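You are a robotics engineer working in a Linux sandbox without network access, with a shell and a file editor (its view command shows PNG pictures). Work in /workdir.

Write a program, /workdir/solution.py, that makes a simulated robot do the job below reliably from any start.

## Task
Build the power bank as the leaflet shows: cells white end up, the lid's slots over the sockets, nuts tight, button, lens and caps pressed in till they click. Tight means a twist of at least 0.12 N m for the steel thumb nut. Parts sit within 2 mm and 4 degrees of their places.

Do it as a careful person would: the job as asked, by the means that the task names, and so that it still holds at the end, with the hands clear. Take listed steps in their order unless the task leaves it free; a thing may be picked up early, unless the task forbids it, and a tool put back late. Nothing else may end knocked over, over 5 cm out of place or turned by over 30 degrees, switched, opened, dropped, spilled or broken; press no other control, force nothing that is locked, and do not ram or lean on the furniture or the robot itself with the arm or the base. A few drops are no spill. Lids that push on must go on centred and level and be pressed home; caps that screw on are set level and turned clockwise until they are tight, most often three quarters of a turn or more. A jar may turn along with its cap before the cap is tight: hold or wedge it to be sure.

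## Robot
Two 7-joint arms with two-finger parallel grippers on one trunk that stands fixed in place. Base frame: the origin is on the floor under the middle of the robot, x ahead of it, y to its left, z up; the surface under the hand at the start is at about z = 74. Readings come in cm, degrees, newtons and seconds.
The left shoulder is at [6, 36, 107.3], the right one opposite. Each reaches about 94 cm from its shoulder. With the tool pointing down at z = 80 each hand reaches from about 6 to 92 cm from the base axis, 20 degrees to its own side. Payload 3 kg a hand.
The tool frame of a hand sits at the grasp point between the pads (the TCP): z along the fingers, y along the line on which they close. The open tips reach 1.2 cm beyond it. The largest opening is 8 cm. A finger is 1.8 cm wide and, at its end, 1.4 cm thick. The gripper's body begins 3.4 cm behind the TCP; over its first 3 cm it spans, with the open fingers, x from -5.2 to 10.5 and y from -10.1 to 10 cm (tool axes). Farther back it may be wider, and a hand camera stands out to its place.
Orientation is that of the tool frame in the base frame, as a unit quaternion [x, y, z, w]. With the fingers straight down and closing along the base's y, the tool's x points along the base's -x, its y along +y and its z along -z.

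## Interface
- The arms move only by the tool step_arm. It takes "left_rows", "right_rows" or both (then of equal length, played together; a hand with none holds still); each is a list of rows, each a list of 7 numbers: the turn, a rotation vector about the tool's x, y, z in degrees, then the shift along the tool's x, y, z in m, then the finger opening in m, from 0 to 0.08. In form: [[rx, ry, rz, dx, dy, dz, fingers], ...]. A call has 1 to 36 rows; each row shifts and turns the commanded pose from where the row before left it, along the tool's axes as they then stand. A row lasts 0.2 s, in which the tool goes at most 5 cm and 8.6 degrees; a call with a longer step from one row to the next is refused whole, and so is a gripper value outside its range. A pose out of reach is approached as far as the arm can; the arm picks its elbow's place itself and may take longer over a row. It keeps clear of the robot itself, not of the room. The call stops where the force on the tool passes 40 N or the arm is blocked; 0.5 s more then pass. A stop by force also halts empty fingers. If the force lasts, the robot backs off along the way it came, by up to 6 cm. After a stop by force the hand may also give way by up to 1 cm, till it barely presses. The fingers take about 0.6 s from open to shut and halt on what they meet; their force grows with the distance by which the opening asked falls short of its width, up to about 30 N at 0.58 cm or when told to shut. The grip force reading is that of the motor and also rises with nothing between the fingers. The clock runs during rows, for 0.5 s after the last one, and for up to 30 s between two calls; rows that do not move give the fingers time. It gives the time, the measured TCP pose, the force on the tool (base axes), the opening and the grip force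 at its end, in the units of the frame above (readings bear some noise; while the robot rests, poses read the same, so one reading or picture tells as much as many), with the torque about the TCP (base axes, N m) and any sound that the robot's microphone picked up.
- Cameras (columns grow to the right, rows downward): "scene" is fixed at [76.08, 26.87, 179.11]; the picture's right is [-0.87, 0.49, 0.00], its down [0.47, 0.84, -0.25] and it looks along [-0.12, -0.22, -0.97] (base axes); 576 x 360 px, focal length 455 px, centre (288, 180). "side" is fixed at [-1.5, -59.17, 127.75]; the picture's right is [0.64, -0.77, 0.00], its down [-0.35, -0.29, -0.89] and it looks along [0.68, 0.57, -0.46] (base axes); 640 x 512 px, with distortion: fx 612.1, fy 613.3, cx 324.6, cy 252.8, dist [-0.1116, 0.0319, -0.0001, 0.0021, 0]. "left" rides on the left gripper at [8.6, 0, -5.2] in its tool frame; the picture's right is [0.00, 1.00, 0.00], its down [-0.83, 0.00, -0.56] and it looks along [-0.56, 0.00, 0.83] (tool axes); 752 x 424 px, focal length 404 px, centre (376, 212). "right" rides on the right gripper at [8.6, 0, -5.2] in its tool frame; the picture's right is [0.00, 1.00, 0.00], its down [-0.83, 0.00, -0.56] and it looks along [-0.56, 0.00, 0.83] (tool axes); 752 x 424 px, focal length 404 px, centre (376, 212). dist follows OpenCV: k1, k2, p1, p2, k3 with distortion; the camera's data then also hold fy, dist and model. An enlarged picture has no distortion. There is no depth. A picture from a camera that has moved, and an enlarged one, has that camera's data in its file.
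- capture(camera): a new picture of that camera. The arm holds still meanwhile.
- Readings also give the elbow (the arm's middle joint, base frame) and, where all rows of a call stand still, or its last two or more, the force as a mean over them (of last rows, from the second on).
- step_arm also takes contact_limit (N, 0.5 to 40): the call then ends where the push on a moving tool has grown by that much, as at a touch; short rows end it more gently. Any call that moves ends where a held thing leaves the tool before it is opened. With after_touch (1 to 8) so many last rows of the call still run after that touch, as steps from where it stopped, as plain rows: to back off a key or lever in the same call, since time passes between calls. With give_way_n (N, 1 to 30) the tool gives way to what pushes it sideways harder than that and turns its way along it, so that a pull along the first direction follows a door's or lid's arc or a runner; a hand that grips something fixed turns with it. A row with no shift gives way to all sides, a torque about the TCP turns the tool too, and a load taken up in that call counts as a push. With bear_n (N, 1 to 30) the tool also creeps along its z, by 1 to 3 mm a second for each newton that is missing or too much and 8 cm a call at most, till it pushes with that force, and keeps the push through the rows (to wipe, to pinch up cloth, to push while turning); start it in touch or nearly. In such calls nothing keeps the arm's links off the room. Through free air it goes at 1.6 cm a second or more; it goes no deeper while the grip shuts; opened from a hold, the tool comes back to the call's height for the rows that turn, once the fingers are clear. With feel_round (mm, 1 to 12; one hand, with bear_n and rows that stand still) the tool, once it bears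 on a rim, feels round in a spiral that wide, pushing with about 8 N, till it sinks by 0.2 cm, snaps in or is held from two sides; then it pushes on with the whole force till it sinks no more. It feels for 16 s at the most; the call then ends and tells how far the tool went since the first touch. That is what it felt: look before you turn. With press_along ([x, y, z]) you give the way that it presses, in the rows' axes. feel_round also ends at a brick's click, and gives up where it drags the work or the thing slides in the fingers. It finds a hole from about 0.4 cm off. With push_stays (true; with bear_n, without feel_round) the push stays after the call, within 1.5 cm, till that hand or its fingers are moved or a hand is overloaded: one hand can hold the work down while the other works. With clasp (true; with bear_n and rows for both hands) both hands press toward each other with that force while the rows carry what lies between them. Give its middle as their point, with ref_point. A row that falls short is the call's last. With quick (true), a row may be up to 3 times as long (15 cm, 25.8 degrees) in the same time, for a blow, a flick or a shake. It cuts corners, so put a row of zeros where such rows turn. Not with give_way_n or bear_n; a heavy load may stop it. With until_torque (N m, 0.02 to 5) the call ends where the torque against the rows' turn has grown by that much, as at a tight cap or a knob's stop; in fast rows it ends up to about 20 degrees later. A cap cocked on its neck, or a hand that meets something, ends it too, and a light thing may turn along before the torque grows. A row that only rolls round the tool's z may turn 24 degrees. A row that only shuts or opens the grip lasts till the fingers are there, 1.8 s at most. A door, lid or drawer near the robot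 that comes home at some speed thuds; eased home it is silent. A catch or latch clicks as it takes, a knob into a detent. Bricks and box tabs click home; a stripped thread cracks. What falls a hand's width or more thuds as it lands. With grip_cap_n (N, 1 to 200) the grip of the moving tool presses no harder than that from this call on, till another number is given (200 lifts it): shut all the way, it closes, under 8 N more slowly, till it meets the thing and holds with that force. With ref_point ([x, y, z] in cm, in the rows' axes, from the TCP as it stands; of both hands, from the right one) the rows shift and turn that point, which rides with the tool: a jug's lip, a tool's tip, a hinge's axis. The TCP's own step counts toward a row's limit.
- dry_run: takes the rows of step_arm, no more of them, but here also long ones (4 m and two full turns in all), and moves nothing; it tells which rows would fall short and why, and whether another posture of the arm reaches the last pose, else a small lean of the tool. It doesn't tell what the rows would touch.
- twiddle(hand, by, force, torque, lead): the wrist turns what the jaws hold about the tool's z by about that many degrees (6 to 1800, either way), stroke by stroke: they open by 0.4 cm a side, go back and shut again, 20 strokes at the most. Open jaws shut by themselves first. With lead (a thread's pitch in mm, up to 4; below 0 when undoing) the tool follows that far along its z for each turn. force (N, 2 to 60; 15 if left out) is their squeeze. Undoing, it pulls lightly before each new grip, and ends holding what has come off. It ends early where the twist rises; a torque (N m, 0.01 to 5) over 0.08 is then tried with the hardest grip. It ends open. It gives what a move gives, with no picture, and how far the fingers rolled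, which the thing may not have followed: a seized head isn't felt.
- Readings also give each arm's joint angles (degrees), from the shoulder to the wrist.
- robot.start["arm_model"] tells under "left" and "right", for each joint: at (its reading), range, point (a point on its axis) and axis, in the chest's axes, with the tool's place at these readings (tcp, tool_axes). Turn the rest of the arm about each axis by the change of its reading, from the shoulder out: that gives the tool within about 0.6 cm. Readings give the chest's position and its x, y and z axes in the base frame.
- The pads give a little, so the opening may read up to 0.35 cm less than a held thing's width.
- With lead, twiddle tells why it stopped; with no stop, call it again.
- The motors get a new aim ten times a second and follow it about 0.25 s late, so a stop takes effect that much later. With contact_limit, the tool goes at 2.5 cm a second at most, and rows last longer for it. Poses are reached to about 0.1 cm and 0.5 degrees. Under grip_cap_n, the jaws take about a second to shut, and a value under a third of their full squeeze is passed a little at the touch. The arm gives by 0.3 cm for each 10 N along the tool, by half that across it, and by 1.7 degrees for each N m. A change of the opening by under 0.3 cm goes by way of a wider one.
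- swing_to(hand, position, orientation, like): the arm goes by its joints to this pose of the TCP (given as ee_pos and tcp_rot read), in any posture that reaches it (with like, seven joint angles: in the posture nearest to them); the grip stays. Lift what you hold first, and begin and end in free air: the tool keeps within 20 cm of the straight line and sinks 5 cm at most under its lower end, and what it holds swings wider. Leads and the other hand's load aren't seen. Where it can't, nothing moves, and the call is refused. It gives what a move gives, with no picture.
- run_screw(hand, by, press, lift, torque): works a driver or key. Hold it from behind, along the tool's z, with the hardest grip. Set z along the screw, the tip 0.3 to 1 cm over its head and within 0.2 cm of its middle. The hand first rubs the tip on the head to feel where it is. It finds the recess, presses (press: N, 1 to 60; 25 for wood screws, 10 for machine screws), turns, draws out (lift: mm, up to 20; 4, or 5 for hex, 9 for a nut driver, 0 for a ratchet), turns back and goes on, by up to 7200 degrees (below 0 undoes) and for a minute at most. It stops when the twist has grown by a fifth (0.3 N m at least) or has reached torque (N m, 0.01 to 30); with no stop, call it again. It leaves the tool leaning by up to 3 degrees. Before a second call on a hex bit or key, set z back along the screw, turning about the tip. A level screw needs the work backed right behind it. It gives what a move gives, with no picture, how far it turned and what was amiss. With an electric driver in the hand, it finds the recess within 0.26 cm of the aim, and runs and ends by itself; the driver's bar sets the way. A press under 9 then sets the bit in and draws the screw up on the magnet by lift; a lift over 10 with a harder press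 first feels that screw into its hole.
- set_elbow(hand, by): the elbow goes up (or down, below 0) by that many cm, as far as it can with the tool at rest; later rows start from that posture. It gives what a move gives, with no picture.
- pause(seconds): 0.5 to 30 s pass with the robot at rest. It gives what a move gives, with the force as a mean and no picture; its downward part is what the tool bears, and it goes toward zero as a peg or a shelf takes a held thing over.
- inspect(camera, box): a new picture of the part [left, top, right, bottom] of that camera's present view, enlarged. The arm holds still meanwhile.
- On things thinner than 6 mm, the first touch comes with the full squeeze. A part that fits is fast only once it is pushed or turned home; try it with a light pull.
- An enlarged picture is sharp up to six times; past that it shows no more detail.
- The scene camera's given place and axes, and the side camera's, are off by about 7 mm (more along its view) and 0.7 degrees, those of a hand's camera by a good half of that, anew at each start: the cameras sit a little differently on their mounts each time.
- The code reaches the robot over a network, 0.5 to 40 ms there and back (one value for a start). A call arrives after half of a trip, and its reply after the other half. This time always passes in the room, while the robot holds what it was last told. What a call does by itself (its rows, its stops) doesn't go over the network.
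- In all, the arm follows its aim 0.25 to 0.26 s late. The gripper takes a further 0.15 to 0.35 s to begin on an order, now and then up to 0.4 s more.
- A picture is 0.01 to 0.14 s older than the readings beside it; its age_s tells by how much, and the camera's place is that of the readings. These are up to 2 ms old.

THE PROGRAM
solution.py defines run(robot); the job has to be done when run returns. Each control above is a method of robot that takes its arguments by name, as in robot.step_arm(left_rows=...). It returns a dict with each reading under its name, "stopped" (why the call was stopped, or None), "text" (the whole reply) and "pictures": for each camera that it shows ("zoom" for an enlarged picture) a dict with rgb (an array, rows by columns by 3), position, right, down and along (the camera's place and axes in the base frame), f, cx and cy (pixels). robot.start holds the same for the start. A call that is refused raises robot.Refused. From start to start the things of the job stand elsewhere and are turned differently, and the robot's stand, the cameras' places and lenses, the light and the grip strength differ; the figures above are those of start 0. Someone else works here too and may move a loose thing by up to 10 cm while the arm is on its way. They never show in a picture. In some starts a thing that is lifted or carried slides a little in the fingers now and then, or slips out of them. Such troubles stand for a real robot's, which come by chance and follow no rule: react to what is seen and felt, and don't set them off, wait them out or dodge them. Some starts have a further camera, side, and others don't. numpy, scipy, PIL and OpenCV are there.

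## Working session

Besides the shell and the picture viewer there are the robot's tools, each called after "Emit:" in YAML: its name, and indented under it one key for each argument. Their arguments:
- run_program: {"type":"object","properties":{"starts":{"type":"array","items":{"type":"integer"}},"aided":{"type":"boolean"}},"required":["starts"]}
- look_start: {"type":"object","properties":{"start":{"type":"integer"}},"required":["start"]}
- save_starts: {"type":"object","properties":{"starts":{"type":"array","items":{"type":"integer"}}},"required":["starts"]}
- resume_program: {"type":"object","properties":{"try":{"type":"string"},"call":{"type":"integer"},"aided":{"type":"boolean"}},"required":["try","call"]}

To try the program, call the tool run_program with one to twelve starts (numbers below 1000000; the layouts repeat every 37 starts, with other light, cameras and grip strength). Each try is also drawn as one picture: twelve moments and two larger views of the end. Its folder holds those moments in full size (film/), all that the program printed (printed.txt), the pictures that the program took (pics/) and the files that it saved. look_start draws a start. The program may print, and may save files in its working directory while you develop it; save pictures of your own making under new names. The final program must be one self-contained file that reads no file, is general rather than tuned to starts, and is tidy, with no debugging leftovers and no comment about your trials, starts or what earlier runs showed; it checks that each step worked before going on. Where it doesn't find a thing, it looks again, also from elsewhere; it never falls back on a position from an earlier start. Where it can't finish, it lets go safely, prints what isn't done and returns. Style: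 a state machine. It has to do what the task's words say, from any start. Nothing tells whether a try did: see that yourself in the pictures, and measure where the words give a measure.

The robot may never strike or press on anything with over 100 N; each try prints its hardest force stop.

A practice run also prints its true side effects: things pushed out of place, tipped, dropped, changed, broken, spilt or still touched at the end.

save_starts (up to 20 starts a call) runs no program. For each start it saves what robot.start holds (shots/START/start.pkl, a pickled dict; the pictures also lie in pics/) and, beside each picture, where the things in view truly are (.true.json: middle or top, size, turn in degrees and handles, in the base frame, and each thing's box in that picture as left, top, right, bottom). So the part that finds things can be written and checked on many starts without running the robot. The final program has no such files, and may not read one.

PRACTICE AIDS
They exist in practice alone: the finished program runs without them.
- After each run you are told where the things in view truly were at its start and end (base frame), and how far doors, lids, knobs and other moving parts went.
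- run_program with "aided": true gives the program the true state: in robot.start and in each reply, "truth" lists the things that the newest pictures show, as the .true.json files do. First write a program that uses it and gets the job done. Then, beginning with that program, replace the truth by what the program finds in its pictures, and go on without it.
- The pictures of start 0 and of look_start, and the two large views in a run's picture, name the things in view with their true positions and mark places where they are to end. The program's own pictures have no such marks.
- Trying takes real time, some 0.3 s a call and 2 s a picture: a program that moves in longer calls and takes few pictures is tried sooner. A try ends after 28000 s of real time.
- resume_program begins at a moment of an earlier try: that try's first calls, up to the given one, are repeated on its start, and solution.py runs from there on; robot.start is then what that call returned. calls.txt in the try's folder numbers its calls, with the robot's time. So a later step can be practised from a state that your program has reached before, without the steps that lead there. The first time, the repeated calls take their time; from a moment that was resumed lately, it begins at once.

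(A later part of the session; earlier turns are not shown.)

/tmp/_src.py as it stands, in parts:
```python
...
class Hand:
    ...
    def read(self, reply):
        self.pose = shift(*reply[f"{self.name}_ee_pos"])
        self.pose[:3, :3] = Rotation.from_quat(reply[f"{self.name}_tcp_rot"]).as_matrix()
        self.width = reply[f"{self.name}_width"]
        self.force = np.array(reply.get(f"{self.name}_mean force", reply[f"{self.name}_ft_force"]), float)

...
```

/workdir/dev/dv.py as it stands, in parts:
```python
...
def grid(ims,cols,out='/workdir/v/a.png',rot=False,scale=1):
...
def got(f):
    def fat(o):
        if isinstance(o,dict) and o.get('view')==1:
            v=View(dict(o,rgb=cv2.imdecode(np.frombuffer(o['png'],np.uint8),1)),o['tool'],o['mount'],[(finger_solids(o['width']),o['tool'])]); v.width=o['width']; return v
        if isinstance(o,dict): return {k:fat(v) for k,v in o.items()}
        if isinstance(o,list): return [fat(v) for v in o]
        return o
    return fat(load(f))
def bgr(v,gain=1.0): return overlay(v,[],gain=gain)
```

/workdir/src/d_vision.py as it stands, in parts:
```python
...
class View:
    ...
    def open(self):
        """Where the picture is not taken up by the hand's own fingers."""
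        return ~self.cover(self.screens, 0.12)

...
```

```bash
cd /workdir; cat src/a_geometry.py src/b_shapes.py src/c_models.py
```

```text
import itertools
import math
from dataclasses import dataclass, field
from functools import cached_property

import cv2
import numpy as np
from scipy.optimize import least_squares
from scipy.spatial.transform import Rotation

# ----------------------------------------------------------------------------------------------
# Geometry. Lengths are in cm, angles in degrees, poses are 4 x 4 matrices.
# ----------------------------------------------------------------------------------------------

EX, EY, EZ = np.eye(3)


def unit(v):
    return np.asarray(v, float) / max(np.linalg.norm(v), 1e-12)


def shift(x=0.0, y=0.0, z=0.0):
    pose = np.eye(4)
    pose[:3, 3] = x, y, z
    return pose


def turn(axis, degrees):
    pose = np.eye(4)
    pose[:3, :3] = cv2.Rodrigues(unit(axis) * math.radians(degrees))[0]
    return pose


def twist(six):
    """The pose made of a shift (three numbers) and a rotation vector (three more)."""
    pose = shift(*six[:3])
    pose[:3, :3] = cv2.Rodrigues(np.radians(np.asarray(six[3:], float)))[0]
    return pose


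def untwist(pose):
    return np.r_[pose[:3, 3], Rotation.from_matrix(pose[:3, :3]).as_rotvec(degrees=True)]


def inverse(pose):
    out = np.eye(4)
    out[:3, :3] = pose[:3, :3].T
    out[:3, 3] = -pose[:3, :3].T @ pose[:3, 3]
    return out


def apply(pose, points):
    return np.asarray(points, float) @ pose[:3, :3].T + pose[:3, 3]


def frame(origin, z, x):
    """The pose at origin whose z axis is z and whose x axis is as near to x as can be."""
    z = unit(z)
    x = unit(np.asarray(x, float) - z * np.dot(x, z))
    pose = shift(*origin)
    pose[:3, :3] = np.array([x, np.cross(z, x), z]).T
    return pose


def placed(pose, origin):
    out = pose.copy()
    out[:3, 3] = origin
    return out


def flat(x, y, z, yaw):
    return shift(x, y, z) @ turn(EZ, yaw)


def yaw_of(pose):
    return math.degrees(math.atan2(pose[1, 0], pose[0, 0]))


def angle_between(a, b):
    return math.degrees(math.acos(np.clip(unit(a) @ unit(b), -1, 1)))


def wrap(degrees, period=360.0):
    return (degrees + period / 2) % period - period / 2


def distance(a, b):
    return float(np.linalg.norm(np.asarray(a, float) - np.asarray(b, float)))


# ----------------------------------------------------------------------------------------------
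# Shapes: the edges that show in a picture, and convex solids that hide what lies behind them
# ----------------------------------------------------------------------------------------------

class Shape:
    def __init__(self, spacing=0.25, outline_only=False):
        self.spacing = spacing
        self.outline_only = outline_only    # for a dark thing with soft edges
        self.points = np.zeros((0, 3))
        self.tangents = np.zeros((0, 3))
        self.solids = []        # (normals, offsets): inside is normals @ p <= offsets
        self.barrels = []       # (x, y, z0, z1, r0, r1): their outline depends on the view
        self.corners = []       # the corner points of each solid
        self.skin = np.zeros((0, 3))

    def line(self, a, b):
        a, b = np.array(a, float), np.array(b, float)
        n = max(2, round(distance(a, b) / self.spacing))
        self.points = np.vstack([self.points, a + np.outer((np.arange(n) + 0.5) / n, b - a)])
        self.tangents = np.vstack([self.tangents, np.tile(unit(b - a), (n, 1))])
        return self

    def circle(self, x, y, z, r):
        n = max(14, round(2 * math.pi * r / self.spacing))
        a = 2 * math.pi * (np.arange(n) + 0.5) / n
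        self.points = np.vstack([self.points, np.c_[x + r * np.cos(a), y + r * np.sin(a), np.full(n, z)]])
        self.tangents = np.vstack([self.tangents, np.c_[-np.sin(a), np.cos(a), np.zeros(n)]])
        return self

    def rectangle(self, x, y, z, length, width, corner=0.0):
        a, b = length / 2, width / 2
        for s in (-1, 1):
            self.line((x - a + corner, y + s * b, z), (x + a - corner, y + s * b, z))
            self.line((x + s * a, y - b + corner, z), (x + s * a, y + b - corner, z))
        return self

    def block(self, x, y, z0, z1, length, width):
        """A box that hides things but has no edges to look for."""
        low, high = np.array([x - length / 2, y - width / 2, z0]), np.array([x + length / 2, y + width / 2, z1])
        self.solids.append((np.vstack([np.eye(3), -np.eye(3)]), np.r_[high, -low]))
        self.corners.append(np.array(list(itertools.product(*zip(low, high)))))
        axes = [np.linspace(a, b, 2 + int((b - a) / 0.5)) for a, b in zip(low, high)]
        grid = np.stack(np.meshgrid(*axes), -1).reshape(-1, 3)
        self.skin = np.vstack([self.skin, grid[((grid == low) | (grid == high)).any(1)]])
        return self

    def box(self, x, y, z0, z1, length, width, corner=0.0, foot=True):
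        self.rectangle(x, y, z1, length, width, corner)
        if foot:
            self.rectangle(x, y, z0, length, width, corner)
        if not corner and z1 - z0 > 0.25:
            for a in (-length / 2, length / 2):
                for b in (-width / 2, width / 2):
                    self.line((x + a, y + b, z0), (x + a, y + b, z1))
        return self.block(x, y, z0, z1, length, width)

    def barrel(self, x, y, z0, z1, r0, r1=None, rims=(True, True)):
        r1 = r0 if r1 is None else r1
        for z, r, shows in zip((z0, z1), (r0, r1), rims):
            if shows:
                self.circle(x, y, z, r)
        self.barrels.append((x, y, z0, z1, r0, r1))
        a = np.arange(20) * math.pi / 10
        slope = (r0 - r1) / (z1 - z0)
        sides = np.c_[np.cos(a), np.sin(a), np.full(20, slope)] / math.hypot(1, slope)
        offsets = sides @ [x, y, z0] + 0.987 * r0 / math.hypot(1, slope)
        self.solids.append((np.vstack([sides, EZ, -EZ]), np.r_[offsets, z1, -z0]))
        self.corners.append(np.vstack([np.c_[x + r * np.cos(a), y + r * np.sin(a), np.full(20, z)]
                                       for z, r in ((z0, r0), (z1, r1))]))
        for t in np.linspace(0, 1, 2 + int((z1 - z0) / 0.5)):
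            r = r0 + t * (r1 - r0)
            ring = np.c_[x + r * np.cos(a[::2]), y + r * np.sin(a[::2]), np.full(10, z0 + t * (z1 - z0))]
            self.skin = np.vstack([self.skin, ring])
        return self

    def edges(self, eye):
        """Points and tangents of all edges and outlines, for an eye at this place in the shape's frame."""
        points, tangents = [self.points], [self.tangents]
        for x, y, z0, z1, r0, r1 in self.barrels:
            away = math.hypot(eye[0] - x, eye[1] - y)
            reach = r0 + (r1 - r0) * (eye[2] - z0) / (z1 - z0)
            if away <= abs(reach) * 1.05:
                continue
            n = max(2, round((z1 - z0) / self.spacing))
            for s in (-1, 1):
                a = math.atan2(eye[1] - y, eye[0] - x) + s * math.acos(reach / away)
                low = np.array([x + r0 * math.cos(a), y + r0 * math.sin(a), z0])
                high = np.array([x + r1 * math.cos(a), y + r1 * math.sin(a), z1])
                points.append(low + np.outer((np.arange(n) + 0.5) / n, high - low))
                tangents.append(np.tile(unit(high - low), (n, 1)))
        return np.vstack(points), np.vstack(tangents)

    def visible(self, points, tangents, eye):
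        """Which of these edge points the eye can make out."""
        seen = ~self.hides(points, eye)
        if self.outline_only:
            aside = np.cross(tangents, points - eye)
            aside *= 0.03 / np.maximum(np.linalg.norm(aside, axis=1, keepdims=True), 1e-9)
            seen &= ~(self.hides(2 * (points + aside) - eye, eye) & self.hides(2 * (points - aside) - eye, eye))
        return seen

    def hides(self, points, eye, grow=-0.012):
        """Which of the points lie behind or inside this shape, seen from the eye."""
        hidden = np.zeros(len(points), bool)
        for normals, offsets in self.solids:
            room = offsets + grow - points @ normals.T
            rate = (eye - points) @ normals.T
            at = room / np.where(np.abs(rate) < 1e-9, 1e-9, rate)
            enter = np.where(rate <= -1e-9, at, 0.0).max(1)
            leave = np.where(rate > -1e-9, at, 1.0).min(1)
            hidden |= np.maximum(enter, 0.0) < np.minimum(leave, 1.0)
        return hidden
# ----------------------------------------------------------------------------------------------
# The kit's dimensions. A part's frame has x along its length and z up, as it sits in the power bank.
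# The base's frame stands on the table, with x to the robot's right and y away from it.
# ----------------------------------------------------------------------------------------------

TABLE = 74.0
STUD_X, STUD_TOP = 3.8, 10.27
ROW_Y, CELL_PITCH, POCKET_TOP = 1.65, 2.1, 2.6
FINGER_HALF_WIDTH, FINGER_THICKNESS, FINGER_TIP = 0.87, 1.43, 1.2


def base_shape():
    shape = Shape(0.27).box(0, 0, 0, 0.51, 12.38, 8.78, foot=False).block(0, 0, 0.5, 0.9, 9.6, 6.0)
    for s in (-1, 1):
        shape.box(s * 7.28, 0, 0, 0.23, 2.18, 2.355, foot=False).barrel(s * 7.405, 0, 0.23, 0.52, 0.458, rims=(0, 1))
        shape.box(s * 5.324, 0, 0.51, 0.985, 0.922, 3.965, foot=False)
        shape.box(0, s * 3.53, 0.51, 0.985, 5.97, 0.922, foot=False)
        shape.barrel(s * STUD_X, 0, 1.0, 10.04, 0.248, rims=(0, 0))
        shape.barrel(s * STUD_X, 0, 10.04, STUD_TOP, 0.248, 0.103, rims=(0, 1))
        shape.rectangle(0, s * 1.646, 2.592, 8.452, 2.177).rectangle(0, s * 1.646, 1.076, 8.197, 0.716)
        for k in (-1, 1):
            shape.block(0, s * 1.646 + k * 1.04, 0.9, 2.592, 8.452, 0.1)
        for k in range(-2, 3):
            shape.block(k * 2.088, s * 1.646, 0.9, 2.592, 0.1, 2.177)
    return shape


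def finger_edges(opening):
    """The edges of a hand's own fingers that face its camera, in the tool's frame."""
    shape = Shape(0.08)
    for s in (-1, 1):
        pad = opening / 2
        for y in (pad + 0.948, pad + FINGER_THICKNESS):
            shape.line((FINGER_HALF_WIDTH, s * y, -0.4), (FINGER_HALF_WIDTH, s * y, 0.8))
        shape.line((FINGER_HALF_WIDTH, s * (pad + 0.1), -0.51), (FINGER_HALF_WIDTH, s * (pad + 0.9), -0.51))
        shape.line((0.7, s * (pad + 0.1), 1.146), (0.7, s * (pad + 1.25), 1.146))
    return shape


def finger_solids(opening):
    shape = Shape()
    for s in (-1, 1):
        shape.block(0, s * (opening / 2 + 0.68), -0.6, 1.1, 1.76, 1.54)
        shape.block(0, s * (opening / 2 + 1.2), -3.4, -0.5, 2.1, 2.6)
    return shape


def cell_shape():
    return Shape(0.12).barrel(0, 0, 0.11, 6.4, 0.908, rims=(1, 0)).circle(0, 0, 6.5, 0.758).circle(0, 0, 6.5, 0.397)


def charger_shape():
    return Shape(0.15).box(0, 0, 0, 6.0, 5.78, 0.15)


def bar_shape():
    shape = Shape(0.15).box(0, 0, 0, 0.86, 8.49, 2.2).rectangle(0, 0, 0.86, 7.6, 0.715)
    for k in range(4):
        shape.circle((k - 1.5) * CELL_PITCH, 0, 0.86, 0.213)
    return shape


def socket_board_shape():
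    shape = Shape(0.15).box(0, 0, 0, 0.15, 8.8, 5.0, corner=0.35)
    shape.box(0, 0, 0.15, 0.917, 3.0, 1.39).box(-1.3, 1.7, 0.15, 0.69, 0.8, 0.8)
    for s in (-1, 1):
        shape.circle(s * STUD_X, 0, 0.15, 0.287).box(s * 1.3, -1.7, 0.15, 0.907, 1.36, 0.596)
    return shape


def sleeve_shape():
    shape = Shape(0.25)
    for z in (0, 7.73):
        shape.rectangle(0, 0, z, 9.57, 5.97, corner=0.55).rectangle(0, 0, z, 9.2, 5.6, corner=0.4)
    for s in (-1, 1):
        shape.block(0, s * 2.892, 0, 7.73, 9.1, 0.185).block(s * 4.692, 0, 0, 7.73, 0.185, 5.5)
        for t in (-1, 1):
            shape.barrel(s * 4.435, t * 2.635, 0, 7.73, 0.35, rims=(0, 0))
    return shape


def lid_shape():
    shape = Shape(0.15).box(0, 0, 0, 0.7, 9.6, 6.0, corner=0.5).rectangle(0, 0, 0.7, 2.99, 1.19)
    for s in (-1, 1):
        shape.circle(s * STUD_X, 0, 0.7, 0.277).rectangle(s * 1.3, -1.7, 0.7, 1.246, 0.506)
    return shape.circle(-1.3, 1.7, 0.7, 0.366).circle(1.3, 1.7, 0.7, 0.518)


def nut_shape():
    shape = Shape(0.07).barrel(0, 0, 0, 0.416, 0.6, rims=(1, 0)).barrel(0, 0, 0.416, 1.173, 0.913, rims=(1, 0))
    return shape.barrel(0, 0, 1.173, 1.3, 0.913, 0.82, rims=(0, 1)).circle(0, 0, 1.3, 0.286).circle(0, 0, 0, 0.286)


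def plug_shape(stem, head, head_top):
    shape = Shape(0.07).barrel(0, 0, 0, 0.165, stem - 0.118, stem, rims=(1, 0))
    return shape.barrel(0, 0, 0.165, 0.605, stem, rims=(0, 1)).barrel(0, 0, 0.605, head_top, head)


def cap_shape():
    return Shape(0.07, outline_only=True).box(0, 0, 0.65, 1.385, 1.56, 0.95).box(0, 0, 0.15, 0.65, 1.2, 0.42)
```

```bash
cd /workdir; cat src/d_vision.py src/e_robot.py
```

```text
# ----------------------------------------------------------------------------------------------
# Pictures, and the fitting of shapes to their edges
# ----------------------------------------------------------------------------------------------

FAINT_EDGE = 1.5                                    # a change of colour (Lab) below this is grain
READING_SPREAD = np.array([0.008] * 3 + [0.035] * 3)    # how far a reading of the tool's pose may be off


class View:
    """A picture of a hand's camera. `mount` is the camera's pose in the tool's frame."""

    def __init__(self, picture, tool, mount, screens=()):
        self.rgb = np.ascontiguousarray(picture["rgb"])
        self.f = float(picture["f"])
        self.centre = np.array([picture["cx"], picture["cy"]], float) - 0.5
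        self.size = np.array(self.rgb.shape[1::-1])
        self.tool = tool
        self.screens = list(screens)    # (shape, pose) of what stands in the way, such as the fingers
        self.fields = {}
        self.set_mount(mount)

    def set_mount(self, mount):
        self.pose = self.tool @ mount
        self.eye = self.pose[:3, 3]

    @cached_property
    def lab(self):
        return cv2.cvtColor(cv2.GaussianBlur(self.rgb.astype(np.float32) / 255, (0, 0), 0.7), cv2.COLOR_RGB2Lab)

    def project(self, points):
        local = (np.asarray(points, float) - self.eye) @ self.pose[:3, :3]
        return self.centre + self.f * local[..., :2] / np.maximum(local[..., 2:], 1e-3)

    def rays(self, pixels):
        xy = (np.asarray(pixels, float) - self.centre) / self.f
        return np.concatenate([xy, np.ones(xy.shape[:-1] + (1,))], -1) @ self.pose[:3, :3].T

    def on_level(self, pixels, z):
        rays = self.rays(pixels)
        return self.eye + rays * (z - self.eye[2]) / np.minimum(rays[..., 2:], -1e-3)

    def scale(self, point):
        """Pixels to the cm at that point."""
        return self.f / max((point - self.eye) @ self.pose[:3, 2], 1.0)

    def shows(self, points, margin=3, screens=()):
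        points = np.atleast_2d(points)
        pixels = self.project(points)
        shown = ((pixels > margin) & (pixels < self.size - 1 - margin)).all(1)
        for shape, pose in [*self.screens, *screens]:
            if shown.any():
                back = inverse(pose)
                shown[shown] = ~shape.hides(apply(back, points[shown]), apply(back, self.eye), 0.04)
        return shown

    def cover(self, things, margin_cm=0.0):
        """The mask of the pixels that these (shape, pose) pairs take up."""
        mask = np.zeros(self.rgb.shape[:2], np.uint8)
        for shape, pose in things:
            width = 1 + 2 * round(margin_cm * self.scale(pose[:3, 3]))
            for corners in shape.corners:
                pixels = np.clip(self.project(apply(pose, corners)), -3e4, 3e4)
                hull = cv2.convexHull(np.round(pixels).astype(np.int32))
                cv2.polylines(cv2.fillConvexPoly(mask, hull, 1), [hull], True, 1, min(width, 200))
        return mask > 0

    @cached_property
    def open(self):
        """Where the picture is not taken up by the hand's own fingers."""
        return ~self.cover(self.screens, 0.12)

    def edge_field(self, blur):
        """For each pixel: how clearly an edge runs there, as a vector at twice its normal's angle, and if it shows."""
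        blur = max(1, round(blur))
        if blur not in self.fields:
            sharp = max(0.6, blur / 3)
            lab = cv2.GaussianBlur(self.lab * np.float32([1.0, 1.5, 1.5]), (0, 0), sharp)
            across, down = (cv2.Sobel(lab, -1, k, 1 - k) * (0.6 + sharp) / 4 for k in (1, 0))
            xx, yy, xy = (across * across).sum(2), (down * down).sum(2), (across * down).sum(2)
            weight = self.open / (xx + yy + (5 * FAINT_EDGE) ** 2)
            layers = np.dstack([(xx - yy) * weight, 2 * xy * weight, self.open]).astype(np.float32)
            self.fields[blur] = np.pad(cv2.GaussianBlur(layers, (0, 0), 0.7 * blur)[1:-1, 1:-1], ((1, 1), (1, 1), (0, 0)))
        return self.fields[blur]

    def visible_edges(self, shape, pose, screens=(), framed=True):
        """The shape's edge points that this view should show, and the edges' normals in the picture."""
        eye = apply(inverse(pose), self.eye)
        points, tangents = shape.edges(eye)
        keep = shape.visible(points, tangents, eye)
        if framed:
            keep[keep] = self.shows(apply(pose, points[keep]), screens=screens)
        points, tangents = points[keep], tangents[keep]
        along = self.project(apply(pose, points + 0.01 * tangents)) - self.project(apply(pose, points))
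        along /= np.maximum(np.linalg.norm(along, axis=1, keepdims=True), 1e-9)
        return points, np.c_[along[:, 1], -along[:, 0]]

    def sample(self, pixels, image=None):
        pixels = np.asarray(pixels, np.float32)
        return cv2.remap(self.lab if image is None else image, pixels[..., 0], pixels[..., 1],
                         cv2.INTER_LINEAR, borderMode=cv2.BORDER_REPLICATE)

    def edge_strength(self, pixels, normals, reach):
        """The change of colour across each edge point, at every whole offset up to reach."""
        offsets = np.arange(-reach - 1, reach + 2)
        grid = pixels[:, None] + offsets[None, :, None] * normals[:, None]
        along = np.c_[-normals[:, 1], normals[:, 0]][:, None]
        profile = sum(self.sample(grid + k * along) for k in (-1.5, 0, 1.5)) / 3
        change = (profile[:, 2:] - profile[:, :-2]) * [1.0, 1.5, 1.5]
        return np.linalg.norm(change, axis=2)

    def find_edges(self, pixels, normals, reach):
        """For each edge point: the offset of the nearest good edge along its normal, and its strength."""
        strength = self.edge_strength(pixels, normals, reach + 1)
        middle = strength[:, 1:-1]
        peaks = (middle >= strength[:, :-2]) & (middle >= strength[:, 2:])
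        offsets = np.arange(-reach, reach + 1)
        worth = np.sqrt(middle) * peaks * np.exp(-0.5 * (offsets / (0.8 * reach)) ** 2)
        best, rows = worth.argmax(1), np.arange(len(pixels))
        before, top, after = (strength[rows, best + k] for k in range(3))
        fraction = 0.5 * (before - after) / np.minimum(before - 2 * top + after, -1e-6)
        return offsets[best] + np.clip(fraction, -0.5, 0.5), top * peaks[rows, best]


@dataclass
class Matches:
    """Edge points of a shape paired with the edges of one picture, in linear form."""
    misses: np.ndarray          # pixels from each picture edge to the shape's edge
    weights: np.ndarray
    by_thing: np.ndarray        # how the misses change with a twist of the shape's pose
    by_camera: np.ndarray       # and with a twist of the camera's
    scale: float


def match_edges(view, shape, pose, reach_cm, screens=()):
    points, normals = view.visible_edges(shape, pose, screens)
    scale = view.scale(pose[:3, 3])
    if not len(points):
        return Matches(np.zeros(0), np.zeros(0), np.zeros((0, 6)), np.zeros((0, 6)), scale)
    offsets, strength = view.find_edges(view.project(apply(pose, points)), normals,
                                        int(np.clip(reach_cm * scale, 2, 60)))
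    to_camera = inverse(view.pose) @ pose
    seen = apply(to_camera, points)
    slope = view.f / seen[:, 2:] * np.c_[normals, -(normals * seen[:, :2]).sum(1) / seen[:, 2]]
    own = slope @ to_camera[:3, :3]
    return Matches(-offsets, np.clip((strength - FAINT_EDGE) / (2 * FAINT_EDGE), 0, 1),
                   np.c_[own, np.radians(np.cross(points, own))],
                   -np.c_[slope, np.radians(np.cross(seen, slope))], scale)


def robust_step(matches, columns, prior_offset, prior_spread, reach_cm):
    """The change of the unknowns that best removes the misses. Each view may also be off by a reading's error."""
    size, count = len(prior_spread), len(matches)
    rows = []
    for k, (match, column) in enumerate(zip(matches, columns)):
        own = np.zeros((len(match.misses), 6 * count))
        own[:, 6 * k:6 * k + 6] = match.by_camera
        rows.append(np.c_[column, own])
    slopes = np.vstack(rows)
    misses = np.concatenate([m.misses for m in matches])
    sure = np.concatenate([m.weights for m in matches])
    width = np.concatenate([np.full(len(m.misses), max(0.8, 0.25 * reach_cm * m.scale)) for m in matches])
    stiffness = np.r_[prior_spread, np.tile(READING_SPREAD, count)] ** -2.0
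    offset = np.r_[prior_offset, np.zeros(6 * count)]
    step = np.zeros(len(offset))
    for soften in (3, 2, 1.5, 1, 1, 1):
        weights = sure / (1 + ((misses + slopes @ step) / (soften * width)) ** 2) ** 2 / (1.5 * width) ** 2
        normal = slopes.T @ (slopes * weights[:, None]) + np.diag(stiffness)
        step = np.linalg.solve(normal, -slopes.T @ (weights * misses) - stiffness * offset)
    return step[:size]


def narrowing(reach_cm, finest=0.04):
    while reach_cm > finest:
        yield reach_cm
        reach_cm *= 0.7
    yield finest


def fit_pose(views, shape, pose, spread, reach_cm, screens=(), prior=None):
    """Moves the pose till the shape's edges lie on the pictures'. `spread` is how far the prior may be off."""
    prior = pose if prior is None else prior
    for reach in narrowing(reach_cm):
        matches = [match_edges(view, shape, pose, reach, screens) for view in views]
        pose = pose @ twist(robust_step(matches, [m.by_thing for m in matches], untwist(inverse(prior) @ pose),
                                        np.asarray(spread, float), reach))
    return pose


def support(views, shape, pose, screens=(), within_cm=0.03):
    """The share of the shape's visible edges that the pictures bear out."""
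    matches = [match_edges(view, shape, pose, 2 * within_cm, screens) for view in views]
    hits = [m.weights * (np.abs(m.misses) < max(1.2, within_cm * m.scale)) for m in matches]
    return float(np.concatenate(hits).sum() / max(sum(map(len, hits)), 20))


def sweep(views, shape, poses, radius, step, count):
    """Slides the shape from each of the poses over the level, and returns the likeliest placings, best first."""
    xs, ys = (np.arange(-r, r + step / 2, step) for r in np.broadcast_to(radius, 2))
    offsets = np.stack(np.meshgrid(xs, ys), -1).reshape(-1, 2).astype(np.float32)
    found = []
    for pose in poses:
        hits, shown = np.zeros((2, len(offsets)), np.float32)
        for view in views:
            points, normals = view.visible_edges(shape, pose, framed=False)
            some = np.linspace(0, len(points) - 1, min(len(points), 90)).astype(int)
            points, (nx, ny) = apply(pose, points[some]), normals[some].T.astype(np.float32)
            middle = view.project(points)
            slopes = np.stack([view.project(points + e / 2) - view.project(points - e / 2) for e in (EX, EY)])
            pixels = (offsets @ slopes.reshape(2, -1).astype(np.float32)).reshape(len(offsets), -1, 2)
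            seen = view.sample(pixels + middle.astype(np.float32), view.edge_field(step * view.scale(pose[:3, 3])))
            hits += (seen[..., 0] @ (nx * nx - ny * ny) + seen[..., 1] @ (2 * nx * ny)) / len(points)
            shown += seen[..., 2].mean(1)
        score = (hits / np.maximum(shown + 0.2, 1.0)).reshape(len(ys), len(xs))
        peaks = np.flatnonzero(score == cv2.dilate(score, np.ones((5, 5))))
        found += [(score.flat[k], shift(*offsets[k]) @ pose) for k in peaks[np.argsort(-score.flat[peaks])[:2]]]
    return [pose for _, pose in sorted(found, key=lambda pair: -pair[0])[:count]]


def fit_mount(views, finger_views, shape, pose, spread, mount, reach_cm):
    """Fits a camera's mount and a shape's pose together. Finger views are (view, the fingers' shape)."""
    first_pose, first_mount = pose, mount
    for reach in narrowing(reach_cm):
        for view in [*views, *(view for view, _ in finger_views)]:
            view.set_mount(mount)
        of_shape = [match_edges(view, shape, pose, reach) for view in views]
        of_fingers = [match_edges(view, fingers, view.tool, reach / 2) for view, fingers in finger_views]
        columns = [np.c_[m.by_thing, m.by_camera] for m in of_shape]
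        columns += [np.c_[0 * m.by_thing, m.by_camera] for m in of_fingers]
        offset = np.r_[untwist(inverse(first_pose) @ pose), untwist(inverse(first_mount) @ mount)]
        step = robust_step(of_shape + of_fingers, columns, offset, np.r_[spread, [0.5] * 6], reach)
        pose, mount = pose @ twist(step[:6]), mount @ twist(step[6:])
    for view in [*views, *(view for view, _ in finger_views)]:
        view.set_mount(mount)
    return pose, mount


# ----------------------------------------------------------------------------------------------
# The robot's hands
# ----------------------------------------------------------------------------------------------

DOWN = frame((0, 0, 0), -EZ, -EX)
MAX_ROWS, MAX_OPENING = 36, 8.0
TRAVEL_HEIGHT = TABLE + 22


def leaning(direction):
    """The least turn that takes straight down to this direction."""
    return turn(np.cross(-EZ, direction), angle_between(-EZ, direction))


def pointing(origin, direction=-EZ, yaw=0.0):
    """The tool pose with the fingers along direction. At yaw 0 the camera is on the robot's side."""
    return placed(leaning(direction) @ turn(EZ, yaw) @ DOWN, origin)


def tipped(heading, degrees):
    """Straight down, tipped by so many degrees toward a heading."""
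    return (turn(EZ, heading) @ turn(EY, -degrees))[:3, :3] @ -EZ


def tool_yaw(pose):
    return yaw_of(inverse(leaning(pose[:3, 2])) @ pose @ inverse(DOWN))


def row_between(a, b, opening):
    step = untwist(inverse(a) @ b)
    return [*map(float, step[3:]), *map(float, step[:3] / 100), float(np.clip(opening, 0, MAX_OPENING)) / 100]


class Hand:
    def __init__(self, rig, name):
        self.rig, self.name = rig, name
        self.side = 1 if name == "left" else -1
        self.shoulder = np.array([6.0, 36.0 * self.side, 107.3])
        self.read(rig.robot.start)
        picture = rig.robot.start["pictures"][name]
        self.mount = twist([8.645, 0, -5.24, -26.82, -26.82, 87.1])     # the camera's design place, until calibrated
        self.lens = {key: picture[key] for key in ("f", "cx", "cy")}
        self.picture_size = np.array(picture["rgb"].shape[1::-1])
        self.aim, self.opening = self.pose, min(self.width, MAX_OPENING)

    def read(self, reply):
        self.pose = shift(*reply[f"{self.name}_ee_pos"])
        self.pose[:3, :3] = Rotation.from_quat(reply[f"{self.name}_tcp_rot"]).as_matrix()
        self.width = reply[f"{self.name}_width"]
        self.force = np.array(reply.get(f"{self.name}_mean force", reply[f"{self.name}_ft_force"]), float)

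    def heading(self, point):
        return math.degrees(math.atan2(point[1] - self.shoulder[1], point[0] - self.shoulder[0]))

    def roll(self, pose):
        """How far the wrist is rolled from the middle of its range at this pose."""
        return wrap(tool_yaw(pose) - self.heading(pose[:3, 3]) + 45 * self.side)

    def stretch(self, pose):
        """How far the wrist is from the shoulder at this pose."""
        to_flange = pose[:3, 3] - 20.8 * pose[:3, 2] - self.shoulder
        along = to_flange @ pose[:3, 2]
        return math.hypot(along, np.linalg.norm(to_flange - along * pose[:3, 2]) - 8.8)

    def line(self, start, goal, pace=4.8, degrees=8.0):
        """Poses along a straight way, with the wrist rolling inside its range."""
        yaws = [self.roll(p) + self.heading(p[:3, 3]) - 45 * self.side for p in (start, goal)]
        if abs(wrap(yaws[1] - yaws[0])) < 15:
            yaws[1] = yaws[0] + wrap(yaws[1] - yaws[0])
        leans = [untwist(leaning(p[:3, 2]))[3:] for p in (start, goal)]
        swing = abs(yaws[1] - yaws[0]) + distance(*leans)
        count = max(1, math.ceil(distance(start[:3, 3], goal[:3, 3]) / pace - 1e-6), math.ceil(swing / degrees))
        return [placed(twist([0, 0, 0, *(leans[0] + t * (leans[1] - leans[0]))])
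                       @ turn(EZ, yaws[0] + t * (yaws[1] - yaws[0])) @ DOWN,
                       start[:3, 3] + t * (goal[:3, 3] - start[:3, 3])) for t in np.arange(1, count + 1) / count]

    def way(self, *goals, **pace):
        poses = [self.aim]
        for goal in goals:
            poses += self.line(poses[-1], goal, **pace)
        return poses[1:]

    def move(self, *goals, opening=None, rest=1, pace=4.8, **options):
        """Goes through the goals and rests some rows. Returns why it was stopped, or None."""
        if opening is not None:
            self.opening = opening
        poses = self.way(*goals, pace=pace)
        return self.rig.play({self: poses + [poses[-1] if poses else self.aim] * rest}, **options)

    def can_go(self, *goals):
        poses = [self.aim, *self.way(*goals, pace=40, degrees=45)]
        rows = [row_between(a, b, self.opening) for a, b in zip(poses, poses[1:])]
        return self.rig.robot.dry_run(**{f"{self.name}_rows": rows})

    def seeing(self, target, away, direction=-EZ, yaw=0.0):
        """The tool pose from which the camera looks at the target from so far away."""
        camera = pointing((0, 0, 0), direction, yaw) @ self.mount
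        return pointing(np.asarray(target) - away * camera[:3, 2] - camera[:3, 3], direction, yaw)

    def picture(self, box=None):
        if box is None:
            picture = self.rig.robot.capture(camera=self.name)["pictures"][self.name]
        else:
            picture = self.rig.robot.inspect(camera=self.name, box=[int(b) for b in box])["pictures"]["zoom"]
        return View(picture, self.pose, self.mount, [(finger_solids(self.width), self.pose)])

    def zoom(self, points, margin_cm=0.0):
        """A picture enlarged so that it just holds the points."""
        seen = apply(inverse(self.pose @ self.mount), np.atleast_2d(points))
        pixels = [self.lens["cx"], self.lens["cy"]] + self.lens["f"] * seen[:, :2] / np.maximum(seen[:, 2:], 1)
        half = np.ptp(pixels, axis=0) / 2 + margin_cm * self.lens["f"] / max(seen[:, 2].mean(), 1)
        half = np.clip((half / self.picture_size).max(), 1 / 12, 1 / 2) * self.picture_size
        middle = np.clip((pixels.min(0) + pixels.max(0)) / 2, half, self.picture_size - half)
        return self.picture(np.r_[middle - half, middle + half])


class Rig:
    def __init__(self, robot):
        self.robot = robot
        self.reply = robot.start
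        self.left, self.right = self.hands = [Hand(self, "left"), Hand(self, "right")]

    def other(self, hand):
        return self.right if hand is self.left else self.left

    def call(self, control, **arguments):
        self.reply = getattr(self.robot, control)(**arguments)
        for hand in self.hands:
            hand.read(self.reply)
        return self.reply

    def play(self, ways, **options):
        """Plays a list of poses for one hand or for both. Returns why it was stopped, or None."""
        count = max(map(len, ways.values()))
        for first in range(0, count, MAX_ROWS):
            rows = {}
            for hand, way in ways.items():
                poses = [hand.aim] + (way + way[-1:] * (count - len(way)))[first:first + MAX_ROWS]
                rows[f"{hand.name}_rows"] = [row_between(a, b, hand.opening) for a, b in zip(poses, poses[1:])]
                hand.aim = poses[-1]
            stopped = self.call("step_arm", **rows, **options)["stopped"]
            if stopped or "bear_n" in options or "give_way_n" in options:
                for hand in ways:
                    hand.aim = hand.pose
            if stopped:
                return stopped
        return None
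```

```bash
cd /workdir; cat dev/dv.py dev/xl.py dev/mk dev/e21.py
```

```text
import glob,pickle,sys,os,time,json
_src=''.join(open(f).read() for f in sorted(glob.glob('/workdir/src/*.py')))
open('/tmp/_src.py','w').write(_src)
exec(compile(_src,'/tmp/_src.py','exec'))
np.set_printoptions(precision=3,suppress=True,linewidth=160)
def load(f): return pickle.load(open(f,'rb'))
def toolof(r,h):
    T=shift(*r[h+'_ee_pos']); T[:3,:3]=Rotation.from_quat(r[h+'_tcp_rot']).as_matrix(); return T
NOM=twist([8.645,0,-5.24,-26.82,-26.82,87.1])
def oldview(f,m=None):
    p=load(f); g=frame(p['position'],p['along'],p['right'])
    return View(p,g@inverse(NOM),NOM if m is None else NOM@twist(m))
def overlay(view,items,scale=1,gain=1.0,own=True):
    im=np.clip(255*(view.rgb[:,:,::-1]/255.)**(1/gain),0,255).astype(np.uint8)
    im=cv2.resize(im,None,fx=scale,fy=scale,interpolation=cv2.INTER_CUBIC)
    for k,(shape,pose) in enumerate(items):
        others=[it for j,it in enumerate(items) if j!=k] if own else []
        pts,n=view.visible_edges(shape,pose,others)
        for p in view.project(apply(pose,pts)):
            q=((p+0.5)*scale-0.5)*16
            cv2.circle(im,(int(q[0]),int(q[1])),14,[(0,255,255),(255,0,255),(255,255,0)][k%3],-1,cv2.LINE_AA,4)
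    return im
def grid(ims,cols,out='/workdir/v/a.png',rot=False,scale=1):
    ims=list(ims)
    if rot: ims=[i[::-1,::-1] for i in ims]
    h=max(i.shape[0] for i in ims); w=max(i.shape[1] for i in ims)
    ims=[np.pad(i,((0,h-i.shape[0]),(0,w-i.shape[1]),(0,0))) for i in ims]
    while len(ims)%cols: ims.append(np.zeros_like(ims[0]))
    im=np.vstack([np.hstack(ims[i:i+cols]) for i in range(0,len(ims),cols)])
    if scale!=1: im=cv2.resize(im,None,fx=scale,fy=scale,interpolation=cv2.INTER_AREA)
    cv2.imwrite(out,im)
def label(im,t,org=(4,14)):
    im=np.ascontiguousarray(im); cv2.putText(im,str(t),org,0,0.5,(0,0,0),3); cv2.putText(im,str(t),org,0,0.5,(0,255,255),1); return im
def dimfit(groups,p0,reaches,fixed=(),sig=0.15):
    """groups: list of (views, build(p)->(shape,pose), screens). Fits the numbers in p on edges."""
    names=[k for k in p0 if k not in fixed]; p=dict(p0)
    for reach in reaches:
        ms=[];cols=[]
        for views,build,screens in groups:
            shape,pose=build(p)
            alt=[build({**p,k:p[k]+1e-4}) for k in names]
            for v in views:
                eye=apply(inverse(pose),v.eye); P,T=shape.edges(eye)
                keep=shape.visible(P,T,eye); keep[keep]=v.shows(apply(pose,P[keep]),screens=screens)
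                pts,n=v.visible_edges(shape,pose,screens); m=match_edges(v,shape,pose,reach,screens)
                base=(v.project(apply(pose,P[keep]))*n).sum(1); J=[]
                for s,po in alt:
                    Q,_=s.edges(apply(inverse(po),v.eye))
                    J.append(((v.project(apply(po,Q[keep]))*n).sum(1)-base)/1e-4 if len(Q)==len(P) else 0*base)
                ms.append(m); cols.append(np.array(J).T.reshape(len(base),len(names)))
        sp=np.array([2. if k.rstrip('0123456789') in('x','y','z','yaw','tx','ty') else sig for k in names])
        st=robust_step(ms,cols,np.zeros(len(names)),sp,reach)
        for k,d in zip(names,st): p[k]+=float(d)
    print('median px',[round(float(np.median(np.abs(m.misses[m.weights>.5]))),2) for m in ms if (m.weights>.5).any()][:16]); print({k:round(v,3) for k,v in p.items() if k in names})
    return p
def got(f):
    def fat(o):
        if isinstance(o,dict) and o.get('view')==1:
            v=View(dict(o,rgb=cv2.imdecode(np.frombuffer(o['png'],np.uint8),1)),o['tool'],o['mount'],[(finger_solids(o['width']),o['tool'])]); v.width=o['width']; return v
        if isinstance(o,dict): return {k:fat(v) for k,v in o.items()}
        if isinstance(o,list): return [fat(v) for v in o]
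        return o
    return fat(load(f))
def bgr(v,gain=1.0): return overlay(v,[],gain=gain)
# ---- development helpers (not part of the solution) ----
import pickle,time
np.set_printoptions(precision=3,suppress=True,linewidth=170)
def keep(name,obj):
    def slim(o):
        if isinstance(o,View):
            return dict(view=1,png=cv2.imencode('.png',o.rgb)[1].tobytes(),f=o.f,cx=o.centre[0]+.5,cy=o.centre[1]+.5,tool=o.tool,mount=inverse(o.tool)@o.pose,width=getattr(o,'width',None))
        if isinstance(o,dict): return {k:slim(v) for k,v in o.items()}
        if isinstance(o,(list,tuple)): return [slim(v) for v in o]
        return o
    pickle.dump(slim(obj),open(name+'.pkl','wb'))
_pic=Hand.picture
def _picture(self,box=None):
    v=_pic(self,box); v.width=self.width; return v
Hand.picture=_picture
def said(rig):
    skip=('left_','right_','chest','time_s','truth','left joints','right joints')
    return ' | '.join(l for l in rig.reply['text'].split('\n') if l and not l.startswith(skip))
def rig0(robot):
    if 'left' not in robot.start.get('pictures',{}):
        fake=dict(f=403.7,cx=376,cy=212,rgb=np.zeros((424,752,3)))
        robot.start['pictures']=dict(left=fake,right=fake)
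    rig=Rig(robot); N=rig.left.mount
    rig.right.mount=N@twist([-0.319,-0.071,0.2,0.181,0.167,-0.225]); rig.left.mount=N@twist([-0.211,-0.194,-0.187,-0.015,-0.189,0.022])
    return rig
BASE0=flat(69.003,5.005,74.0,-90.02)
def lift(p,dz): return shift(0,0,dz)@p
def at_z(p,z): return placed(p,np.r_[p[:2,3],z])
def travel(h,goal,z=TRAVEL_HEIGHT,**k):
    z=max(z,goal[2,3]); return h.move(at_z(h.aim,max(z,h.aim[2,3])),at_z(goal,z),goal,**k)
def err(h,goal=None): 
    g=h.aim if goal is None else goal; return np.r_[h.pose[:3,3]-g[:3,3],untwist(h.pose@inverse(g))[3:]]
def log(h,tag,goal=None): print(tag,'z',round(h.pose[2,3]-TABLE,2),'err',err(h,goal).round(2),'F',h.force.round(1),'w',h.width,'gf',h.rig.reply[h.name+'_gripper_force'],'t',h.rig.reply['time_s'],said(h.rig))
def grip(yaw,tip): return pointing((0,0,tip+FINGER_TIP),-EZ,yaw)
OUT={}
def xpick(h,shape,P,g,wide,tag,spread=[.3,.3,.05,1,1,3],cap=15,rnd=False):
    travel(h,lift(P@g,5),opening=wide,rest=2)
    v=h.zoom(apply(P,shape.skin),.6); Q=fit_pose([v],shape,P,spread,.3); print(tag,'found',untwist(inverse(P)@Q),support([v],shape,Q)); OUT[tag+'_pre']=v
    P=placed(P,Q[:3,3]) if rnd else Q
    goal=P@g
    h.move(lift(goal,.8),pace=2); s=h.move(goal,pace=.4,contact_limit=5); log(h,'at')
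    h.move(opening=0,rest=1,grip_cap_n=cap); log(h,'shut')
    g=inverse(P)@h.pose; g[1,3]=0 if abs(g[1,1])>.9 else g[1,3]
    h.move(lift(h.aim,2),pace=1); 
    return g
def xinhand(h,shape,g,tag,spread=[.2,.1,.1,2,2,2]):
    P=h.pose@inverse(g); v=h.zoom(apply(P,shape.skin),.4); OUT[tag+'_in']=v
    Q=fit_pose([v],shape,P,spread,.2); print(tag,'in hand',untwist(inverse(P)@Q),support([v],shape,Q)); OUT[tag+'_inpose']=Q
    return inverse(Q)@h.pose
def xput(h,shape,S,g,tag,entry,release,wide,limit=4,spread=[.2,.1,.1,2,2,2]):
    travel(h,lift(S@g,entry+1.5),rest=2,pace=3,z=max(TRAVEL_HEIGHT,(S@g)[2,3]+entry+2))
    g=xinhand(h,shape,g,tag,spread); goal=S@g
    h.move(lift(goal,entry+.5),pace=1); h.move(lift(goal,entry+.2),pace=.2); log(h,'near')
    s=h.move(lift(goal,release),pace=0.15 if entry-release<2 else .3,contact_limit=limit); log(h,'down',goal)
    if wide is not None:
        h.move(opening=wide,rest=3); h.move(lift(h.aim,4),pace=1.5,rest=2); xcheck(h,shape,S,tag)
    return g
def xcheck(h,shape,S,tag):
    v=h.zoom(apply(S,shape.skin),.6); OUT[tag+'_seat']=v
    Q=fit_pose([v],shape,S,[.15,.15,.3,1,1,1],.3); print(tag,'seated',untwist(inverse(S)@Q),support([v],shape,Q))
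def park(h): travel(h,pointing((42,38*h.side,108)),z=102)
_said=said
def said(rig): return _said(rig).replace('the force on the tool changed by as much as was asked; the commanded pose now lies on the row\'s line, as far along as the tool got','TOUCH')
def truthof(rig,name,near):
    t=[t for t in rig.reply.get('truth',[]) if name in t['name']] if isinstance(rig.reply.get('truth'),list) else [t for t in rig.reply['truth']['things'] if name in t['name']]
    return min(t,key=lambda t:distance(t['centre'][:2],near[:2]))
def xget(h,name,shape,P,g,wide,tag,**k):
    for attempt in range(4):
        travel(h,lift(P@g,5),opening=wide,rest=2)
        try:
            t=truthof(h.rig,name,P[:3,3])
            if distance(t['centre'][:2],P[:2,3])>.25: print('moved',t); P=flat(*t['centre'][:2],P[2,3],yaw_of(P)+wrap(t['yaw']-yaw_of(P),180))
        except Exception as e: print('no truth',e)
        G=xpick(h,shape,P,g,wide,tag,**k); w=h.width
        s=h.move(lift(h.aim,3),pace=2,rest=3); log(h,'lifted')
        if h.width>.5*w and w>.05: return G
    raise RuntimeError('lost')
#!/bin/bash
cd /workdir; cat src/*.py dev/xl.py "$@" > solution.py; python3 -m py_compile solution.py && wc -l solution.py
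def run(robot):
    rig=Rig(robot); out=dict(survey=[],cal={},truth=robot.start.get('truth'))
    for h in rig.hands: h.opening=8
    for x,ys in((52,(18,-28)),(78,(16,-28))):
        ways={h:h.way(placed(h.aim,np.r_[h.aim[:2,3],max(h.aim[2,3],110)]),h.seeing((x,y,TABLE),46,tipped(0,34.3),180)) for h,y in zip(rig.hands,ys)}
        s=rig.play({h:w+w[-1:]*2 for h,w in ways.items()})
        if s: print(s)
        for h in rig.hands:
            out['survey'].append(dict(hand=h.name,full=h.picture(),tiles=[h.picture([i,j,i+420,j+237]) for i in(0,332) for j in(0,187)]))
    vs=[s['full'] for s in out['survey']]; b=base_shape(); best=(0,)
    for p in sweep(vs,b,[flat(66,-5,74,y) for y in range(-180,0,10)],(32,50),.5,4):
        use=[v for v in vs if v.shows(apply(p,b.skin)).mean()>.3]
        if not use: continue
        q=fit_pose(use,b,p,[1,1,.01,.01,.01,6],.6); best=max(best,(support(use,b,q,within_cm=.12),q),key=lambda t:t[0])
    B=best[1]; sk=apply(B,b.skin); msg=[round(best[0],2)]
    for h in rig.hands:
        o=rig.other(h); o.move(placed(o.aim,(45,42*o.side,110)))
        vs=[]; c=apply(B,(0,0,3))
        for az,el,dist,dy in((175,80,27,5),(90,56,27,0),(0,56,28,11),(0,35,32,0),(-45,56,27,0)):
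            yaw=-h.side*az; d=tipped(yaw if el<56 else yaw+180,abs(56-el))
            G=h.seeing(c+[0,dy*h.side,0],dist,d,yaw)
            h.move(G,rest=2,opening=4); vs.append(h.zoom(sk,1.0))
        fv=h.picture([200,226,552,424]); out['cal'][h.name]=dict(views=vs,finger=fv)
        P,h.mount=fit_mount(vs,[(fv,finger_edges(h.width))],b,B,[1,1,.02,.05,.05,2],h.mount,.8)
        msg+=[P[:2,3].round(2),round(yaw_of(P),1),round(support(vs,b,P),2)]; out['cal'][h.name].update(mount=h.mount,base=P)
        h.move(lift(h.aim,10))
    print(*msg); keep('out',out)
```

```bash
cd /workdir; cat > /tmp/t.py <<'E'
exec(open('/workdir/dev/dv.py').read())
o=got('runs/032_start186/out.pkl')
grid([bgr(s['full']) for s in o['survey']],2,rot=False)
print(o['truth'])
E
python3 /tmp/t.py; cat shots/1/pics/*scene*.true.json | head -c 2500; ls shots/1 shots/1/pics
```

```text
[{'name': 'lithium cell', 'centre': [45.3, 18.7, 77.2], 'size': [1.8, 1.8, 6.5], 'yaw': -35.0, 'tilt': 0, 'foot_top_z': [74.0, 80.5]}, {'name': 'lithium cell', 'centre': [60.6, 20.2, 77.6], 'size': [1.8, 1.8, 6.5], 'yaw': -43.0, 'tilt': 0, 'foot_top_z': [74.4, 80.9]}, {'name': 'lithium cell', 'centre': [54.8, 18.1, 77.2], 'size': [1.8, 1.8, 6.5], 'yaw': -36.0, 'tilt': 0, 'foot_top_z': [74.0, 80.5]}, {'name': 'lithium cell', 'centre': [51.4, 7.6, 77.2], 'size': [1.8, 1.8, 6.5], 'yaw': -117.0, 'tilt': 0, 'foot_top_z': [74.0, 80.5]}, {'name': 'lithium cell', 'centre': [72.0, 23.8, 77.2], 'size': [1.8, 1.8, 6.5], 'yaw': -160.0, 'tilt': 0, 'foot_top_z': [74.0, 80.5]}, {'name': 'lithium cell', 'centre': [65.4, 20.2, 77.6], 'size': [1.8, 1.8, 6.5], 'yaw': 145.0, 'tilt': 0, 'foot_top_z': [74.4, 80.9]}, {'name': 'lithium cell', 'centre': [61.2, 3.6, 77.2], 'size': [1.8, 1.8, 6.5], 'yaw': 47.0, 'tilt': 0, 'foot_top_z': [74.0, 80.5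]}, {'name': 'lithium cell', 'centre': [78.4, 0.8, 77.2], 'size': [1.8, 1.8, 6.5], 'yaw': 165.0, 'tilt': 0, 'foot_top_z': [74.0, 80.5]}, {'name': 'upright charging board', 'centre': [75.1, -23.6, 77.4], 'size': [5.8, 0.8, 6.0], 'yaw': -91.0, 'tilt': 3, 'foot_top_z': [74.4, 80.4]}, {'name': 'contact bar', 'centre': [58.7, -10.0, 74.4], 'size': [8.5, 2.2, 0.9], 'yaw': -125.0, 'tilt': 0, 'foot_top_z': [74.0, 74.9]}, {'name': 'contact bar', 'centre': [44.7, -42.0, 74.4], 'size': [8.5, 2.2, 0.9], 'yaw': 37.0, 'tilt': 0, 'foot_top_z': [74.0, 74.9]}, {'name': 'socket board', 'centre': [66.4, -23.4, 76.7], 'size': [8.8, 5.0, 0.9], 'yaw': -91.0, 'tilt': 0, 'foot_top_z': [76.2, 77.1]}, {'name': 'aluminium sleeve', 'centre': [82.0, 28.1, 77.9], 'size': [9.6, 6.0, 7.8], 'yaw': 96.0, 'tilt': 0, 'foot_top_z': [74.0, 81.8]}, {'name': 'power bank lid', 'centre': [73.1, -37.6, 76.5], 'size': [9.6, 6.0, 0.7], 'yaw': -91.0, 'tilt': 0, 'foot_top_z': [76.2, 76.9]}, {'name': 'steel thumb nut', 'centre': [65.3, -33.5, 76.0], 'size': [1.8, 1.8, 1.3], 'yaw': -53.0, 'tilt': 0, 'foot_top_z': [75.4, 76.7]}, {'name': 'steel thumb nut', 'centre': [71.8, -20.9, 76.0], 'size': [1.8, 1.8, 1.3], 'yaw': -58.0, 'tilt': 0, 'foot_top_z': [75.4, 76.7]}]
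{"time_s": 0.0, "things": [{"name": "lithium cell", "centre": [45.3, 18.7, 77.2], "size": [1.8, 1.8, 6.5], "yaw": -35.0, "tilt": 0, "foot_top_z": [74.0, 80.5], "box": [409, 144, 424, 158]}, {"name": "lithium cell", "centre": [60.6, 20.2, 77.6], "size": [1.8, 1.8, 6.5], "yaw": -43.0, "tilt": 0, "foot_top_z": [74.4, 80.9], "box": [385, 202, 398, 213]}, {"name": "lithium cell", "centre": [54.8, 18.1, 77.2], "size": [1.8, 1.8, 6.5], "yaw": -36.0, "tilt": 0, "foot_top_z": [74.0, 80.5], "box": [388, 177, 402, 189]}, {"name": "lithium cell", "centre": [51.4, 7.6, 77.2], "size": [1.8, 1.8, 6.5], "yaw": -117.0, "tilt": 0, "foot_top_z": [74.0, 80.5], "box": [358, 142, 370, 156]}, {"name": "lithium cell", "centre": [72.0, 23.8, 77.2], "size": [1.8, 1.8, 6.5], "yaw": -160.0, "tilt": 0, "foot_top_z": [74.0, 80.5], "box": [373, 254, 387, 262]}, {"name": "lithium cell", "centre": [65.4, 20.2, 77.6], "size": [1.8, 1.8, 6.5], "yaw": 145.0, "tilt": 0, "foot_top_z": [74.4, 80.9], "box": [375, 220, 388, 230]}, {"name": "lithium cell", "centre": [61.2, 3.6, 77.2], "size": [1.8, 1.8, 6.5], "yaw": 47.0, "tilt": 0, "foot_top_z": [74.0, 80.5], "box": [324, 167, 334, 180]}, {"name": "lithium cell", "centre": [78.4, 0.8, 77.2], "size": [1.8, 1.8, 6.5], "yaw": 165.0, "tilt": 0, "foot_top_z": [74.0, 80.5], "box": [277, 224, 285, 234]}, {"name": "upright charging board", "centre": [75.1, -23.6, 77.4], "size": [5.8, 0.8, 6.0], "yaw": -91.0, "tilt": 3, "foot_top_z": [74.4, 80.4], "box": [189, 155, 213, 171]}, {"name": "contact bar", "centre": [58.7, -10.0, 74.4], "size": [8.5, 2.2, 0.9], "yaw": -125.0, "tilt": 0, "foot_top_z": [74.0, 74.9], "box": [276, 122, 297, 157]}, {"name": "contact bar", "centre": [44.7, -42.0, 74.4], "size": [8.5, 2.2, 0.9], "yaw": 37.0, "tilt": 0, "foot_top_z": [74.0, 74.9]}, {"name":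 "socket board", "centre": [66.4, -23.4, 76.7], "size": [8.8, 5.0, 0.9], "yaw": -91.0, "tilt": 0, "foot_top_z": [76.2, 77.1], "box": [203, 118, 243, 153]}, {"name": "aluminium sleeve", "centre": [82.0, 28.1, 77.9], "size": [9.6, 6.0, 7.8], "yaw": 96.0, "tilt": 0, "foot_top_z": [74.0, 81.8], "box": [349, 285, 404, 331]}, {"name": "power bank lid", "centre": [73.1, -37.6, 76.5], "size": [9.6, 6.0, 0.7], "yaw": -91.0, "tilt": 0, "foot_top_z": [76.2, 76.9], "box": [137, 108, 182, 148]}, {"name": "steel thumb nut", "centre": [65.3, -33.5, 76.0], "size": [1.8, 1.8, 1.3], "yaw": -53.0, "tilt": 0, "foot_top_z": [75.4, 76.7], "box": [188, 107, 196, 115]}, {"name": "steel thumb nut", "centre":shots/1:
pics
start.pkl

shots/1/pics:
000_left.json
000_left.png
000_left.true.json
000_right.json
000_right.png
000_right.true.json
000_scene.json
000_scene.png
000_scene.true.json
000_side.json
000_side.png
000_side.true.json
```

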